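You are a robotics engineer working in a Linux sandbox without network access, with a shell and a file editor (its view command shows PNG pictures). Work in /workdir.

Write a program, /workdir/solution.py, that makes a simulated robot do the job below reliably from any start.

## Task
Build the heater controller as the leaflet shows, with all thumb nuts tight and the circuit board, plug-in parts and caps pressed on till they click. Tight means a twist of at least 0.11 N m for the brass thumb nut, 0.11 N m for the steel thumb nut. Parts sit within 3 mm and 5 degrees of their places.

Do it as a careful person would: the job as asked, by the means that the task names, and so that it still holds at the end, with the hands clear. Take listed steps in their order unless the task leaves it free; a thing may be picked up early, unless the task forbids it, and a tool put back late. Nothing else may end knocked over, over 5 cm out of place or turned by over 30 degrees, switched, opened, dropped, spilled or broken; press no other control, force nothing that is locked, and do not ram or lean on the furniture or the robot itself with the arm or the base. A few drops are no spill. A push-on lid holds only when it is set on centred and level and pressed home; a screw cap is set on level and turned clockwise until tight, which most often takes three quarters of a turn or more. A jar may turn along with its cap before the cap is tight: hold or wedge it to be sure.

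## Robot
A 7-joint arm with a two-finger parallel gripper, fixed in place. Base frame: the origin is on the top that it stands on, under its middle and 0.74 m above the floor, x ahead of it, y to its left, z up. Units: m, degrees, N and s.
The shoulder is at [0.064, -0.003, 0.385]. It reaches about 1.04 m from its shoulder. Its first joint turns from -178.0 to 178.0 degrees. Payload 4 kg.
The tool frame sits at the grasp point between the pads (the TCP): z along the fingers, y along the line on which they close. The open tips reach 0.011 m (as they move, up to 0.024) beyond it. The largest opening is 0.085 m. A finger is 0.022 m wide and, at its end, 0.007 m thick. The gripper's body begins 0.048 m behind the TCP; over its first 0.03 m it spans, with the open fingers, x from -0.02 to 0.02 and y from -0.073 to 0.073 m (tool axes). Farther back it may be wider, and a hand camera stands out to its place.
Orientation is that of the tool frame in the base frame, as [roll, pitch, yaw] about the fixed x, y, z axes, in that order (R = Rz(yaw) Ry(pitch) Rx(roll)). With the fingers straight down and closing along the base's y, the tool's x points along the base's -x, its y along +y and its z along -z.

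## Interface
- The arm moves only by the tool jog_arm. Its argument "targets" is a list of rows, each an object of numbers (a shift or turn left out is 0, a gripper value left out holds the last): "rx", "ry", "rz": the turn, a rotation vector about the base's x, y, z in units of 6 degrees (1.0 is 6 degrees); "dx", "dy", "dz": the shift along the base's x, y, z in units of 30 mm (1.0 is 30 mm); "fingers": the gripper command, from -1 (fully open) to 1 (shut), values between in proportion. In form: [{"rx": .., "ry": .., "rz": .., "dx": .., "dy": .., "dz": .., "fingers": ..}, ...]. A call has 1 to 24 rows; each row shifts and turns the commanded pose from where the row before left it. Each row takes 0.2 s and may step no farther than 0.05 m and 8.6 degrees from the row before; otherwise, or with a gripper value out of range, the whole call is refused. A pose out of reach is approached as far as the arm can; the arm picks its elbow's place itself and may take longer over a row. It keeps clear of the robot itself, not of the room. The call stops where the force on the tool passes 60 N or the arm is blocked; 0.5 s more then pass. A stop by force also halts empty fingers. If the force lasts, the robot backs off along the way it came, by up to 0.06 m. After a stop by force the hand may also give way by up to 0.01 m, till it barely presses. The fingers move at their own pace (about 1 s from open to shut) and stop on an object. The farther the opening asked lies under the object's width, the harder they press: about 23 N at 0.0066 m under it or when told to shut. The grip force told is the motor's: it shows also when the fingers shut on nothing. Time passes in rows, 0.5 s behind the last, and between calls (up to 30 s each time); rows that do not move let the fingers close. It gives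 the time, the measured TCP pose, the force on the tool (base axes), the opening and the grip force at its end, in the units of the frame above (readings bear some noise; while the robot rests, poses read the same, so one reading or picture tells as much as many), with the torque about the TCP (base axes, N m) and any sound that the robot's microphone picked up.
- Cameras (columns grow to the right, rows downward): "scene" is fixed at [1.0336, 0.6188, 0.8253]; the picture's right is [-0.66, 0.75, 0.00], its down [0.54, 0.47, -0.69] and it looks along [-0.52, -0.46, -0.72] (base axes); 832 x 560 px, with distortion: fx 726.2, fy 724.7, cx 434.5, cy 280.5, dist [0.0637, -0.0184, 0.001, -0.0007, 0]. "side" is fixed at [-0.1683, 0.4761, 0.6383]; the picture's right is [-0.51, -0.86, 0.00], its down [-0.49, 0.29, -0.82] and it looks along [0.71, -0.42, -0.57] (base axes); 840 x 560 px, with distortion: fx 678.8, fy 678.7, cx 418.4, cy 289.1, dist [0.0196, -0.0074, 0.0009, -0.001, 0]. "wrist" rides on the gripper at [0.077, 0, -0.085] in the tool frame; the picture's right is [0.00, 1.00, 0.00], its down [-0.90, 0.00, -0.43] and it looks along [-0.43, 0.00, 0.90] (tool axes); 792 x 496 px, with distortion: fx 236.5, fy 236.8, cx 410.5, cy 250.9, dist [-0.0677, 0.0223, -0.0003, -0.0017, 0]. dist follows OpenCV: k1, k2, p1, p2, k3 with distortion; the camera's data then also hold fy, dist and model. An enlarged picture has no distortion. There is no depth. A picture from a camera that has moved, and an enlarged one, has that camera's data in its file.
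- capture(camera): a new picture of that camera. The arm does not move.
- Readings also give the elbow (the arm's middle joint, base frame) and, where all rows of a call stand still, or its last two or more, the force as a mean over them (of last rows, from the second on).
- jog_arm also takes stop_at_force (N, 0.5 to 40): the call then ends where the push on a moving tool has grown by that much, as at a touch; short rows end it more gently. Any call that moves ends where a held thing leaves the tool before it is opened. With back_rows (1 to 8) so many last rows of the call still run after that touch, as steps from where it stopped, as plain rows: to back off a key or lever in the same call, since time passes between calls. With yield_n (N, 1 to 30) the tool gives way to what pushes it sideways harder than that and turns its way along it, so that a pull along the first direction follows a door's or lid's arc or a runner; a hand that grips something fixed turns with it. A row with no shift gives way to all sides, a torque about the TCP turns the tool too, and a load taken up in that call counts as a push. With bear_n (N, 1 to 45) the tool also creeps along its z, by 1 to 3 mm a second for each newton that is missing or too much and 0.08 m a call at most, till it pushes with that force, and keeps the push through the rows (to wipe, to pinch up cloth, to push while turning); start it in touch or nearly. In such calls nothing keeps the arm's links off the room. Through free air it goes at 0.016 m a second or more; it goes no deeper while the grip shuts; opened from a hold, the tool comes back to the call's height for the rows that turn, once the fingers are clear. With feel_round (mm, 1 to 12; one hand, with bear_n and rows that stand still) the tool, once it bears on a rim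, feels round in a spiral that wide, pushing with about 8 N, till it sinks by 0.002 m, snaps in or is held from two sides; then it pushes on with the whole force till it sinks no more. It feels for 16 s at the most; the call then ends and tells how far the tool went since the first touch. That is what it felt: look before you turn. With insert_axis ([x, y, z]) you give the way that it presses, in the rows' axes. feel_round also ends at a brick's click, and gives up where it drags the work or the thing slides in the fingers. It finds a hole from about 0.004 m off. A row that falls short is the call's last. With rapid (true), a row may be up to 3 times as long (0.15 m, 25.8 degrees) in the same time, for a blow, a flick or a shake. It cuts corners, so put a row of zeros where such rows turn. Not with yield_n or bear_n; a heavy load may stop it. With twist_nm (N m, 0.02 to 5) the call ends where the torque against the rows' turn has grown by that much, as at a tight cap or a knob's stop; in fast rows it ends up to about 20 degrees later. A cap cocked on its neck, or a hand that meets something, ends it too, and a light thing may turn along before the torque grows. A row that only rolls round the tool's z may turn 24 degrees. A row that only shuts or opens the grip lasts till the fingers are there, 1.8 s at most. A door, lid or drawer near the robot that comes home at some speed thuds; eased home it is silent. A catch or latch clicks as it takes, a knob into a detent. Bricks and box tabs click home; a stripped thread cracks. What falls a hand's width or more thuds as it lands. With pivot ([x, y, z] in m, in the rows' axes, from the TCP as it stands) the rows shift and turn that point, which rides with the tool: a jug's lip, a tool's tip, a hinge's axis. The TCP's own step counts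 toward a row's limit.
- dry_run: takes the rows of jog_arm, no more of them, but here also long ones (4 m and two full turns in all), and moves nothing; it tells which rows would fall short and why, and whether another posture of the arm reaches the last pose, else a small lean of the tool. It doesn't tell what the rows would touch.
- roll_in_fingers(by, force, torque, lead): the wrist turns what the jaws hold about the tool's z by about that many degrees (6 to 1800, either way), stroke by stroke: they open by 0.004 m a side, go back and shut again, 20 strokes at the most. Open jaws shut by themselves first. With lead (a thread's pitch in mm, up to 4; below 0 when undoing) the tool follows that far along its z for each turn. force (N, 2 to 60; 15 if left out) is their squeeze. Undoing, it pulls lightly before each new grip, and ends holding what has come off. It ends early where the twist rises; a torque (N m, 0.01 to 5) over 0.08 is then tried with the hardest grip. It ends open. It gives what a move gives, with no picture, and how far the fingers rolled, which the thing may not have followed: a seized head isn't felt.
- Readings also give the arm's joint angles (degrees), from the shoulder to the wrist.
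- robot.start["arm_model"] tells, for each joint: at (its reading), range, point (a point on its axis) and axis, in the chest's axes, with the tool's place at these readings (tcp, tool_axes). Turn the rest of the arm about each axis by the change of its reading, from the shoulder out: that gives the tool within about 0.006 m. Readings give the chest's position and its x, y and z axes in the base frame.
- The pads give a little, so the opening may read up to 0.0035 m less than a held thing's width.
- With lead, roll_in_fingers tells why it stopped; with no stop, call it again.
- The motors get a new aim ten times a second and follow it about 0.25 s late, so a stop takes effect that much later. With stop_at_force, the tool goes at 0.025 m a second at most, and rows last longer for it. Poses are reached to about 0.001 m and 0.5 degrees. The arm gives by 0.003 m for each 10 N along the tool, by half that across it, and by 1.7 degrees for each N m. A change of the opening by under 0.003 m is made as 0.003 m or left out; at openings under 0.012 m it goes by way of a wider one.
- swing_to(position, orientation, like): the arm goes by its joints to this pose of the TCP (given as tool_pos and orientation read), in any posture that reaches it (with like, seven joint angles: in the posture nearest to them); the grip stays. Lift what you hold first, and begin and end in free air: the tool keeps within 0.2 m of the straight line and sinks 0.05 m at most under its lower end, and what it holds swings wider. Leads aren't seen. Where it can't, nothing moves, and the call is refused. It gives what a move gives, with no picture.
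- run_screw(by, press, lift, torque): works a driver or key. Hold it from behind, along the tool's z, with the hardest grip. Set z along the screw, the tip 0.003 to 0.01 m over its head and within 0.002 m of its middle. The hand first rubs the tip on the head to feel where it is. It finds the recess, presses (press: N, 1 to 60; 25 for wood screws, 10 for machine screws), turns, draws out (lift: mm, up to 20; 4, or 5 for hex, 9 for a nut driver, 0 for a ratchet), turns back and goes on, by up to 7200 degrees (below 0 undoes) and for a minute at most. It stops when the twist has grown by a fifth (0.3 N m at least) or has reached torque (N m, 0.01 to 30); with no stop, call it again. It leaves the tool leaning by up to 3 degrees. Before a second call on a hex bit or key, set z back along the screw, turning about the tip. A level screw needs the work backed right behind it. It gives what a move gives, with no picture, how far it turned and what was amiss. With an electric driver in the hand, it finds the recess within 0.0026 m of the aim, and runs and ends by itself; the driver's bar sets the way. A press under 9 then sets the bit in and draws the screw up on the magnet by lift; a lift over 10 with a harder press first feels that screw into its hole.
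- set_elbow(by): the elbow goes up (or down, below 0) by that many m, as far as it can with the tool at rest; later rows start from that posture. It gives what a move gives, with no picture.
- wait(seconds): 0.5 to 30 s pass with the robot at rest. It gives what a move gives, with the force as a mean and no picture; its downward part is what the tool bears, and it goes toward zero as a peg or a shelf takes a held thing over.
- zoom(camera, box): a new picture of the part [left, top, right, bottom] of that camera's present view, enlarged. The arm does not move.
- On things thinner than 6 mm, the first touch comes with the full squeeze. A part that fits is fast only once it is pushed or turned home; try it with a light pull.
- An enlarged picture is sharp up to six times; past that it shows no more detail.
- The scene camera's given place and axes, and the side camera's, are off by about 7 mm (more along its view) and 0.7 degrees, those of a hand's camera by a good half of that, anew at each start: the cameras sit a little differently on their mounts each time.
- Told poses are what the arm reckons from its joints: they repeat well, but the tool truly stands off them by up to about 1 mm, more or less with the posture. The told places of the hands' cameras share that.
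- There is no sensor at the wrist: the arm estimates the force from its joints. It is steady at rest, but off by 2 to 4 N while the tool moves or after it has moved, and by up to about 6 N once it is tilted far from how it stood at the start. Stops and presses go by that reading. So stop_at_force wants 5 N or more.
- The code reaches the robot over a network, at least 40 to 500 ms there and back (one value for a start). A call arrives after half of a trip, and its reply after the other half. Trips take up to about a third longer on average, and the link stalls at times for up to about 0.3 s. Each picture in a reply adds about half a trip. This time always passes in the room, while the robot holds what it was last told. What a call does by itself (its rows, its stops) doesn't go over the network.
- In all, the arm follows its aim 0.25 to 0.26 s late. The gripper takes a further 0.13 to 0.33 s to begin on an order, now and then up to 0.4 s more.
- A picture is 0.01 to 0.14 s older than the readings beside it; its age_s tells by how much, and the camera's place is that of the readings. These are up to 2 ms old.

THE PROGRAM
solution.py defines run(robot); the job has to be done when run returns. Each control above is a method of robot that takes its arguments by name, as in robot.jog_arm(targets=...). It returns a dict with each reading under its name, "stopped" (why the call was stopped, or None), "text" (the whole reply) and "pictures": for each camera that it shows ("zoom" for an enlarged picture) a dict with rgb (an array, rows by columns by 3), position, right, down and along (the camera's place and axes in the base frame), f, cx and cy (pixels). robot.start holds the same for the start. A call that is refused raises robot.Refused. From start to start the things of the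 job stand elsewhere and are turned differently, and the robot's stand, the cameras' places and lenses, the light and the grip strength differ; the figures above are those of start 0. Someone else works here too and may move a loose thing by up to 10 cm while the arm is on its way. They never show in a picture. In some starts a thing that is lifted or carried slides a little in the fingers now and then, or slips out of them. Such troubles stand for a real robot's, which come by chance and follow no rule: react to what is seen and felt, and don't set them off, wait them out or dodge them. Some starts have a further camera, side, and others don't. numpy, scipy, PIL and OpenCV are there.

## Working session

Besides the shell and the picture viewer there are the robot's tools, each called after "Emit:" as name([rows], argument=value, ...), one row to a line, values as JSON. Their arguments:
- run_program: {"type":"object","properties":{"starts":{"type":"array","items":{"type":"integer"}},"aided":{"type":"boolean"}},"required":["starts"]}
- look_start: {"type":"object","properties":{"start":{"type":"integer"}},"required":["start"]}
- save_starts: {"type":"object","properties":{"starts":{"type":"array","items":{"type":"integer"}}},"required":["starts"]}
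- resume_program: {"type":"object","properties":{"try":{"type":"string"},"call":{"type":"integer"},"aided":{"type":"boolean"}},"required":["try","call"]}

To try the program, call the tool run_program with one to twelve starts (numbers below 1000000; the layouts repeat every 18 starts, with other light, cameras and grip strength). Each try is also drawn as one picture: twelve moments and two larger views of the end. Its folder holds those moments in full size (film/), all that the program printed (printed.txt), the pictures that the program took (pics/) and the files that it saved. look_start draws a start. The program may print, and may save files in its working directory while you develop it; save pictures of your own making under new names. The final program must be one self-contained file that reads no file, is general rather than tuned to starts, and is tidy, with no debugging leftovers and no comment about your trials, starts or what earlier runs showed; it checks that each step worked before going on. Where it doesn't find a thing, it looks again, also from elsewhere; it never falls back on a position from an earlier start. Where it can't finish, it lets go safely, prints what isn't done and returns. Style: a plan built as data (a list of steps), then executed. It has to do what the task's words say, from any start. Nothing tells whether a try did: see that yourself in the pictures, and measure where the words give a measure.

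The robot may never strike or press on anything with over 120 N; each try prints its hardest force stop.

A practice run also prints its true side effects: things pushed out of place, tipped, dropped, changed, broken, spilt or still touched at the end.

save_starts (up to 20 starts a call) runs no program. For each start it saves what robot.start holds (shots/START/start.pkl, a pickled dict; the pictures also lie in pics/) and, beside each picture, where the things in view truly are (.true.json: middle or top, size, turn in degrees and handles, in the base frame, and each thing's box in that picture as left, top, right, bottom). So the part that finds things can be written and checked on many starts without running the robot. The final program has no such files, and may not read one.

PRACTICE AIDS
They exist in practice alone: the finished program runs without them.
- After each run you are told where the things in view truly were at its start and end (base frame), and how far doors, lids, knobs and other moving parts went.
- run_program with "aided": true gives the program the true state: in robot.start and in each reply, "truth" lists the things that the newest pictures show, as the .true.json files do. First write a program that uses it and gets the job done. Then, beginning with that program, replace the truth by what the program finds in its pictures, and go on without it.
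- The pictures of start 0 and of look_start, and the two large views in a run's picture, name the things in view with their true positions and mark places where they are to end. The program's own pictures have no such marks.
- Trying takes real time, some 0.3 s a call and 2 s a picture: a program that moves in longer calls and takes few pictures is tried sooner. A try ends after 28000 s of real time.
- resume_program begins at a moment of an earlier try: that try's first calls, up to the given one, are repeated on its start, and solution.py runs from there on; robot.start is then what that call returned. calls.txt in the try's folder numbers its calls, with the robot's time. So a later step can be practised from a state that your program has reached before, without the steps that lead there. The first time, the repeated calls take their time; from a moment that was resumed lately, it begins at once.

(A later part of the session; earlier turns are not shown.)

```bash
cd /workdir; ls; wc -l src/*
```

```text
__pycache__
build.sh
dev
pics
runs
shots
solution.py
src
start0
  205 src/10_geometry.py
  236 src/20_models.py
  269 src/30_vision.py
  159 src/35_finder.py
  198 src/40_arm.py
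  270 src/50_bench.py
  176 src/60_grasps.py
  229 src/70_skills.py
   55 src/80_plan.py
 1797 total
```

```bash
cd /workdir; cat src/10_geometry.py src/20_models.py
```

```text
"""Builds the heater controller that the leaflet shows.

Things are found by fitting their known edges to pictures of the hand camera. Grasps are chosen by a
small planner that checks reach and clearance. Lengths are in metres unless they are marked with MM.
"""
import itertools
from contextlib import suppress
from dataclasses import dataclass, replace
from functools import cache, cached_property

import cv2
import numpy as np
from scipy.optimize import least_squares
from scipy.spatial.transform import Rotation

MM = 1e-3
UP = np.array([0.0, 0.0, 1.0])
IDENTITY = np.eye(4)


# ------------------------------------------------------------------------------------------ frames

def frame(position=(0, 0, 0), rotation=None):
    pose = IDENTITY.copy()
    pose[:3, 3] = position
    if rotation is not None:
        pose[:3, :3] = rotation
    return pose


def shift(x=0.0, y=0.0, z=0.0):
    return frame((x, y, z))


def turn(axis, degrees):
    """A turn about the frame's x, y or z."""
    i, j = {"x": (1, 2), "y": (2, 0), "z": (0, 1)}[axis]
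    c, s = np.cos(np.radians(degrees)), np.sin(np.radians(degrees))
    pose = IDENTITY.copy()
    pose[i, i], pose[i, j], pose[j, i], pose[j, j] = c, -s, s, c
    return pose


def inverse(pose):
    return frame(-pose[:3, :3].T @ pose[:3, 3], pose[:3, :3].T)


def apply(pose, points):
    return np.asarray(points) @ pose[:3, :3].T + pose[:3, 3]


def unit(vectors):
    return vectors / np.maximum(np.linalg.norm(vectors, axis=-1, keepdims=True), 1e-12)


def lattice(*axes):
    return np.array(list(itertools.product(*axes)), float)


def nudged(pose, step):
    """The pose shifted by step[:3] and turned about its own origin by step[3:], in the outer axes."""
    return frame(pose[:3, 3] + step[:3], cv2.Rodrigues(np.array(step[3:], float))[0] @ pose[:3, :3])


def difference(pose, other):
    """The step that nudges other to pose."""
    spin = Rotation.from_matrix(pose[:3, :3] @ other[:3, :3].T).as_rotvec()
    return np.r_[pose[:3, 3] - other[:3, 3], spin]


def apart(pose, other):
    """Distance and angle (degrees) between two poses."""
    step = difference(pose, other)
    return np.linalg.norm(step[:3]), np.degrees(np.linalg.norm(step[3:]))


def heading(pose):
    return np.degrees(np.arctan2(pose[1, 0], pose[0, 0]))


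def lean(pose):
    return np.degrees(np.arccos(np.clip(pose[2, 2], -1, 1)))


def wrapped(degrees):
    return (degrees + 180.0) % 360.0 - 180.0


def hand_down(yaw, tilt=0.0):
    """Fingers down with the camera on the side of yaw; a positive tilt raises the camera's side."""
    return turn("z", yaw) @ turn("y", -tilt) @ turn("x", 180)


# ------------------------------------------------------------------------------------------ shapes

class Shape:
    """Edges (for seeing) and solids (for hiding and clearance) of a rigid thing, drawn in millimetres."""

    def __init__(self, pitch):
        self.pitch = pitch
        self.edges = np.zeros((0, 13))    # point, direction, the two faces' normals, rounding
        self.solids = np.zeros((0, 7))    # centre, half sizes, 1 for an upright cylinder

    def _add(self, points, direction, normal, other, rounding=0.0):
        columns = [np.broadcast_to(c, points.shape) for c in (points * MM, direction, normal, other)]
        self.edges = np.vstack([self.edges, np.hstack(columns + [np.full((len(points), 1), rounding * MM)])])

    def line(self, a, b, normal, other=None, rounding=0.0):
        a, b = np.array(a, float), np.array(b, float)
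        count = max(2, round(np.linalg.norm(b - a) / self.pitch))
        along = (np.arange(count)[:, None] + 1.0) / (count + 1)
        self._add(a + along * (b - a), unit(b - a), normal, normal if other is None else other, rounding)
        return self

    def ring(self, x, y, z, diameter, facing=1, rim=False):
        count = max(12, round(np.pi * diameter / self.pitch))
        angle = np.arange(count) * 2 * np.pi / count
        out = np.column_stack([np.cos(angle), np.sin(angle), 0 * angle])
        self._add(out * diameter / 2 + (x, y, z), np.cross(UP, out), facing * UP, out if rim else facing * UP)
        return self

    def patch(self, x, y, z, length, width):
        corners = [(x + i * length / 2, y + j * width / 2, z) for i, j in ((-1, -1), (1, -1), (1, 1), (-1, 1))]
        for a, b in zip(corners, corners[1:] + corners[:1]):
            self.line(a, b, UP)
        return self

    def solid(self, x, y, low, high, length, width, cylinder=False):
        row = np.array([x, y, (low + high) / 2, length / 2, width / 2, (high - low) / 2]) * MM
        self.solids = np.vstack([self.solids, np.r_[row, cylinder]])
        return self

    def box(self, x, y, low, high, length, width, rounding=0.0, foot=True):
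        centre = np.array([x, y, (low + high) / 2])
        half = np.array([length, width, high - low]) / 2 - rounding
        for axis, i, j in itertools.product(range(3), (-1, 1), (-1, 1)):
            along, normal, other = np.roll(np.eye(3), -axis, axis=0) * [[1], [i], [j]]
            if foot or min(normal[2], other[2]) >= 0:
                middle = centre + half * (normal + other)
                self.line(middle - half * along, middle + half * along, normal, other, rounding)
        return self.solid(x, y, low, high, length, width)

    def cylinder(self, x, y, low, high, diameter, chamfer=0.0, foot=False):
        self.ring(x, y, high, diameter - 2 * chamfer, rim=True)
        if foot:
            self.ring(x, y, low, diameter - 2 * chamfer, facing=-1, rim=True)
        for i, j in itertools.product((-1, 1), (-1, 1)):
            self.line((x, y, low + chamfer), (x, y, high - chamfer), (i, 0, 0), (0, j, 0), diameter / 2)
        return self.solid(x, y, low, high, diameter, diameter, cylinder=True)

    def joined(self, other):
        both = Shape(self.pitch)
        both.edges, both.solids = np.vstack([self.edges, other.edges]), np.vstack([self.solids, other.solids])
        return both

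    def outline(self, eye):
        """Edge points, their directions and whether they face an eye at this place."""
        point, direction, normal, other = np.split(self.edges[:, :12], 4, axis=1)
        rounding = self.edges[:, 12]
        sight = unit(eye - point)
        a, b = np.sum(normal * sight, 1), np.sum(other * sight, 1)
        bulge = unit(normal * np.abs(b)[:, None] + other * np.abs(a)[:, None])
        facing = np.where(rounding > 0, a * b < 0, np.maximum(a, b) > 0.08)
        return point + rounding[:, None] * bulge, direction, facing

    def hides(self, points, eye, grown):
        """Whether the solids, grown by that much, stand between each point and the eye."""
        half = np.maximum(self.solids[:, 3:6] + grown, 1e-5).T[:, :, None]
        origin = points.T[:, None] - self.solids.T[:3, :, None]
        ray = (eye - points).T[:, None] + 1e-12
        middle, reach = -origin / ray, half / np.abs(ray)
        near, far = np.maximum((middle - reach).max(0), 0), np.minimum((middle + reach).min(0), 1)
        closest = -np.sum(origin[:2] * ray[:2], 0) / np.sum(ray[:2] ** 2, 0)
        x, y = origin[:2] + np.minimum(np.maximum(closest, near), far) * ray[:2]
        return ((near < far) & ((self.solids[:, 6:] == 0) | (x * x + y * y < half[0] ** 2))).any(0)

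    def distance(self, points):
        """Each point's distance from the nearest solid; below zero inside."""
        gap = np.abs(points[:, None] - self.solids[:, :3]) - self.solids[:, 3:6]
        round_ = self.solids[:, 6] > 0
        radial = np.linalg.norm(points[:, None, :2] - self.solids[round_, :2], axis=2)
        gap[:, round_, 0], gap[:, round_, 1] = radial - self.solids[round_, 3], -1.0
        return (np.linalg.norm(np.maximum(gap, 0), axis=2) + np.minimum(gap.max(2), 0)).min(1)

    def lowest(self, up):
        """How far the solids reach along this direction, at the least."""
        flat = np.where(self.solids[:, 6] > 0, self.solids[:, 3] * np.hypot(*up[:2]), self.solids[:, 3:5] @ np.abs(up[:2]))
        return np.min(self.solids[:, :3] @ up - flat - self.solids[:, 5] * abs(up[2]))

    @cached_property
    def corners(self):
        signs = np.array(list(itertools.product((-1, 1), repeat=3)))
        return (self.solids[:, None, :3] + signs * self.solids[:, None, 3:6]).reshape(-1, 3)

    @cached_property
    def middle(self):
        return (self.corners.min(0) + self.corners.max(0)) / 2

    @cached_property
    def half(self):
        return self.corners.max(0) - self.middle

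    @cached_property
    def radius(self):
        return float(np.linalg.norm(self.half))


# ----------------------------------------------------------------------------------------- the kit
# A part's frame has its origin under its middle and z up, as the part sits in the finished controller.
# The chassis' frame lies on its plate: x towards the relay's end, y towards the front.

POST_TOP, STUD_TOP, LID_STUD_TOP, SHAFT_TOP, STANDOFF_TOP, PEG_TOP = 50.4, 41.4, 61.3, 63.7, 8.3, 16.3
STUDS = [(50, 24), (50, -24)]
LID_STUDS = [(89, 59), (-89, -59)]
SHAFTS = {"orange": (-56, 34), "green": (-12, 34)}
BOARD_MIDDLE = (-30, -20)
BOARD_HOLES = [(-37, -22), (-37, 22), (37, 22)]
SOCKETS = {"red": 31.5, "blue": 10.5, "yellow": -10.5, "purple": -31.5}
MAT_TOP, MAT_THICKNESS = -6.3, 11.4
MAT_LOW, MAT_HIGH = (-357, -310), (358, 198)
TABLE_HIGH = (428, 225)


def chassis_shape():
    shape = Shape(3.0).patch(0, 0, 0, 189, 128.6).solid(0, 0, MAT_TOP, 0, 190, 130)
    profile = [(0, 0), (15.83, 0), (15.83, 2.97), (10.9, 2.97), (10.9, 6.81), (15.83, 6.81), (15.83, 15.83),
               (6.81, 15.83), (6.81, 10.9), (2.97, 10.9), (2.97, 15.83), (0, 15.83)]
    for i, j in itertools.product((-1, 1), (-1, 1)):
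        top = [np.array([i * (94.93 - u), j * (64.93 - v), POST_TOP]) for u, v in profile]
        walls = [unit(np.cross(b - a, UP)) * i * j for a, b in zip(top, top[1:] + top[:1])]
        for k, corner in enumerate(top):
            shape.line(corner, top[(k + 1) % len(top)], UP, walls[k])
            if k not in (3, 4, 8, 9):
                shape.line(corner - POST_TOP * UP, corner, walls[k], walls[k - 1])
        shape.solid(i * 87, j * 57, 0, POST_TOP, 15.9, 15.9)
        shape.cylinder(BOARD_MIDDLE[0] + 37 * i, BOARD_MIDDLE[1] + 22 * j, 0, STANDOFF_TOP, 9)
    for x, y in BOARD_HOLES:
        shape.solid(BOARD_MIDDLE[0] + x, BOARD_MIDDLE[1] + y, STANDOFF_TOP, PEG_TOP, 4, 4, cylinder=True)
    for x, y in LID_STUDS:
        shape.cylinder(x, y, POST_TOP, LID_STUD_TOP, 4.46, chamfer=0.86)
    for x, y in STUDS:
        shape.cylinder(x, y, 0, STUD_TOP, 4.46, chamfer=0.86)
    for x, y in SHAFTS.values():
        shape.box(x, y, 0, 26.7, 17.87, 17.87, rounding=1.05, foot=False)
        shape.cylinder(x, y, 26.7, SHAFT_TOP, 5.94, chamfer=1.0)
    return shape


def heat_sink_shape():
    shape = Shape(2.0).box(0, 0, 0, 12, 47.7, 79.7, foot=False)
    for k in (-1, 1):
        shape.ring(0, 24 * k, 12, 6.3).line((-20, 39.85 * k, 8), (20, 39.85 * k, 8), (0, k, 0))
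        shape.line((23.85 * k, -39.85, 0), (23.85 * k, 39.85, 0), (k, 0, 0))
    return shape


def relay_shape():
    shape = Shape(2.0).box(0, 0, 0, 20.2, 42.8, 59.8).patch(0, 0, 20.2, 35.9, 25.9)
    for k in (-1, 1):
        shape.ring(0, 24 * k, 20.2, 6.0).ring(15 * k, 22, 20.4, 6.9).ring(15 * k, -22, 20.4, 6.9)
    return shape


def board_shape():
    shape = Shape(2.0).box(0, 0, 0, 1.6, 83.9, 55.8, foot=False)
    for x, y in BOARD_HOLES:
        shape.ring(x, y, 1.6, 5.0)
    for x in SOCKETS.values():
        shape.box(x, 0, 1.6, 10.95, 15.75, 17.75, foot=False).patch(x, 0, 10.95, 8.6, 10.6)
    return shape


def plug_shape():
    return Shape(1.2).box(0, 0, 7, 23.9, 13.9, 17.9, rounding=0.8).box(0, 0, 0, 9, 7.9, 9.9, rounding=0.8)


def nut_shape():
    shape = Shape(1.2).cylinder(0, 0, 2.6, 12, 18.0, foot=True).ring(0, 0, 12, 5.6).ring(0, 0, 0, 5.6, facing=-1)
    return shape.cylinder(0, 0, 0, 3.6, 10.0, foot=True)


def cap_shape(diameter, height):
    return Shape(1.2).cylinder(0, 0, 0, height, diameter, chamfer=0.5, foot=True).ring(0, 0, 0, 6.8, facing=-1)


def panel_shape(length):
    return Shape(3.0).box(0, 0, 0, 49.5, length, 2.85)


def lid_shape():
    shape = Shape(3.0).box(0, 0, 0, 2.5, 194.1, 133.9, foot=False)
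    for x, y in LID_STUDS:
        shape.ring(x, y, 2.5, 6.35)
    for x, y in SHAFTS.values():
        shape.ring(x, y, 2.5, 8.3)
    return shape.box(7, -8, 2.5, 17.2, 54, 29.2, rounding=1.9, foot=False).patch(7, -8, 17.2, 46, 21.9)


def bench_shape():
    """The mat and the table, in the chassis' frame."""
    low, high, table = np.array(MAT_LOW), np.array(MAT_HIGH), MAT_TOP - MAT_THICKNESS
    shape = Shape(3.0).solid(*(low + high) / 2, table, MAT_TOP, *(high - low))
    return shape.solid(*(np.array(TABLE_HIGH) - 750), table - 30, table, 1500, 1500)


def leaflet_shape():
    return Shape(3.0).solid(0, -4, -5, 308, 430, 12)


def holders_shape():
    shape = Shape(3.0)
    for k in range(4):
        shape.solid(11.5 + 46.7 * k, 145, MAT_TOP, MAT_TOP + 9, 17, 20)
    return shape


def feet_shape(panel):
    """The wooden feet in which a panel stands."""
    shape = Shape(2.0)
    for i, j in itertools.product((-1, 1), (-1, 1)):
        shape.box(i * (panel.solids[0, 3] / MM - 7.7), j * 5.6, 0, 14, 14, 7, rounding=0.8, foot=False)
    return shape


@dataclass(eq=False)
class Pinch:
    """Two opposite faces to hold a part by. Its frame lies midway between them, with y across."""
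    pose: np.ndarray
    width: float
    patch: np.ndarray               # points where the pads may bear


def pinches(centre, width, length, height, yaws, roll=0):
    """Pinches across the faces of this size round the centre, all in mm."""
    x, z = (np.linspace(-size / 2, size / 2, int(size / 1.3) + 1) for size in (length, height))
    patch = lattice(x, [0], z) * MM
    return [Pinch(shift(*np.array(centre) * MM) @ turn("z", yaw) @ turn("x", roll), width * MM, patch) for yaw in yaws]


def round_pinches(diameter, low, high):
    return (pinches((0, 0, (low + high) / 2), diameter, 6, high - low, range(0, 360, 15))
            + pinches((0, 0, high / 2), high, 8, 8, [0], 90) + pinches((0, 0, high / 2), high, 8, 8, [0], -90))


@dataclass(eq=False)
class Kind:
    """What a sort of part looks like, how it may lie and how it can be held."""
    shape: Shape
    colour: str
    patch: float                    # radius of the coloured patch that it shows from above, mm
    symmetry: int                   # how many like places it has in a turn about its z; 0 for a round part
    pinches: list
    rests: tuple = (("x", 0),)      # the turns that bring it from upright to each way that it may lie
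    perch: float = 0.0              # how high its holder keeps it over the mat, mm
    tint: float = 0.3               # the least share of it that has its colour


MAT_COLOUR = np.array([0.75, 0.69, 0.57])
COLOURS = {    # least and greatest hue, saturation and value, in the light in which the mat has MAT_COLOUR
    "red": (-14, 11, 0.4, 1, 0.25, 3), "orange": (12, 29, 0.5, 1, 0.35, 3), "brass": (33, 66, 0.45, 1, 0.25, 3),
    "yellow": (38, 62, 0.45, 1, 0.4, 3), "gold": (35, 75, 0.05, 1, 0.7, 3), "green": (100, 152, 0.17, 1, 0.15, 3),
    "teal": (100, 230, 0.06, 1, 0.1, 3), "blue": (205, 240, 0.25, 1, 0.2, 3), "purple": (252, 295, 0.22, 1, 0.2, 3),
    "steel": (-30, 330, 0, 0.17, 0.15, 3), "silver": (-30, 330, 0, 0.35, 0.38, 3),
    "black": (-30, 330, 0, 0.5, 0, 0.35), "glossy black": (-30, 330, 0, 0.17, 0, 0.6),
}
ALONG, ACROSS = (0, 180), (90, 270)
ANY_SIDE = (("x", 0), ("y", 90), ("x", 90), ("x", 180))
PANEL_PINCHES = pinches((0, 0, 39.5), 2.85, 22, 20, ALONG)
PLUG_PINCHES = (pinches((0, 0, 15.5), 17.9, 12, 15, ALONG) + pinches((0, 0, 15.5), 13.9, 16, 15, ACROSS)
                + pinches((0, 0, 12), 23.9, 7, 9, [0], 90) + pinches((0, 0, 12), 23.9, 7, 9, [0], -90))
KINDS = {
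    "lid": Kind(lid_shape(), "glossy black", 60, 1, pinches((2, -8, 10), 29.2, 22, 14, ALONG), perch=8),
    "circuit board": Kind(board_shape(), "green", 27, 1, pinches((0, 0, 6.3), 17.75, 22, 9, ALONG), perch=7.7),
    "vent panel": Kind(panel_shape(106.5), "teal", 0, 2, PANEL_PINCHES, tint=0.08),
    "silver panel": Kind(panel_shape(166.8), "silver", 0, 1, PANEL_PINCHES),
    "black panel": Kind(panel_shape(166.8), "black", 0, 1, PANEL_PINCHES),
    "heat sink": Kind(heat_sink_shape(), "gold", 23, 2,
                      pinches((0, 0, 6), 47.7, 56, 12, ACROSS) + pinches((0, 0, 6), 79.7, 30, 12, ALONG)),
    "relay": Kind(relay_shape(), "blue", 13, 2,
                  pinches((0, 0, 12), 42.8, 30, 16, ACROSS) + pinches((0, 0, 12), 59.8, 30, 16, ALONG), tint=0.1),
    "orange cap": Kind(cap_shape(28, 16), "orange", 11, 0, round_pinches(28, 0, 16), ANY_SIDE),
    "green cap": Kind(cap_shape(18, 16), "green", 8, 0, round_pinches(18, 0, 16), ANY_SIDE),
    **{f"{colour} plug": Kind(plug_shape(), colour, 8, 2, PLUG_PINCHES, ANY_SIDE) for colour in SOCKETS},
    "brass nut": Kind(nut_shape(), "brass", 8, 0, round_pinches(18, 2.6, 12), ANY_SIDE),
    "steel nut": Kind(nut_shape(), "steel", 8, 0, round_pinches(18, 2.6, 12), ANY_SIDE),
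}
LEAFLET_PLACE = shift(2 * MM, -122 * MM, -5 * MM) @ turn("x", 27.5)


# ---------------------------------------------------------------------------------------- the hand

OPEN = 0.085
MOUNT = shift(0.0768, 0, -0.0847) @ turn("y", -25.5) @ turn("z", 90)


def tip_reach(opening):
    """How far the finger tips lie beyond the TCP; they swing forward on their links as they close."""
    return np.sqrt(0.0575 ** 2 - (opening / 2 - 0.0057) ** 2) - 0.0335


def hand_shape(opening):
    """What the hand camera sees of the hand."""
    shape, tip, gap = Shape(2.0), tip_reach(opening) / MM, opening / 2 / MM
    for k in (-1, 1):
        shape.pitch = 2.0
        for x, y in ((11, 6.66), (11, 1.57), (-10.7, 0)):
            shape.line((x, k * (gap + y), tip - 36), (x, k * (gap + y), tip - 8), (1, 0, 0))
        shape.pitch = 0.4
        shape.line((-4, k * gap, tip), (4, k * gap, tip), (1, 0, 0))
        shape.line((11, k * (gap + 1.9), tip - 37.15), (11, k * (gap + 6.3), tip - 37.15), (1, 0, 0))
        shape.solid(0, k * (gap + 3.33), tip - 37.2, tip, 21.7, 6.66)
        shape.solid(0, k * (gap + 11), tip - 50, tip - 6, 15, 10)
        for part in (0, 0.33, 0.66, 1):
            y, z = (1 - part) * (gap + 9) + part * 13, (1 - part) * (tip - 46) - part * 72
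            shape.solid(0, k * y, z - 9, z + 9, 37, 16)
            shape.solid(0, k * (gap + 25 + part * (60 - gap - 25)), z - 12, z + 6, 28, 20)
    return shape.solid(0, 0, -150, -55, 40, 70).solid(0, 0, -150, -70, 75, 85)


@cache
def hand_balls(opening):
    """The hand as balls (x, y, z, radius) in the tool's frame, for clearance."""
    tip, gap = tip_reach(opening) / MM, opening / 2 / MM
    finger = [lattice((-10, -5, 0, 5, 10), (gap + 1, gap + 6), tip - np.array([1, 6, 13, 21, 29, 36]), [1]),
              lattice((-4, 4), [gap + 10], tip - np.array([10, 18, 26, 34]), [5])]
    for part in (0, 0.33, 0.66, 1):
        y, z = (1 - part) * (gap + 9) + part * 13, (1 - part) * (tip - 45) - part * 75
        finger.append(lattice((-11, 0, 11), [y], [z], [9]))
        y, z = (1 - part) * (gap + 25) + part * (53 + 0.3 * gap), (1 - part) * (tip - 51) + part * (tip - 92)
        finger.append(lattice((-7, 7), [y], [z], [8]))
    finger = np.vstack(finger)
    body = [lattice([0], (-20, 0, 20), [-75], [22]), lattice([0], [0], (-105, -135, -170, -215, -260), [46]),
            lattice([-50], (-14, 14), (-88, -110), [16]), lattice([84], [0], [-97], [21]),
            lattice([58], [0], [-115], [16]), lattice([68], (-34, 0, 34), [-155], [20])]
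    return np.vstack([finger, finger * (1, -1, 1, 1)] + body) * MM


def stand_shape():
    """The robot's own stand, mast and column, in the base frame."""
    shape = Shape(3.0).solid(20, 46, 66, 106, 206, 352).solid(0, 0, 0, 66, 196, 196, cylinder=True)
    return shape.solid(-44, 174, 100, 1200, 80, 80, cylinder=True).solid(60, 0, 100, 330, 110, 110, cylinder=True)
```

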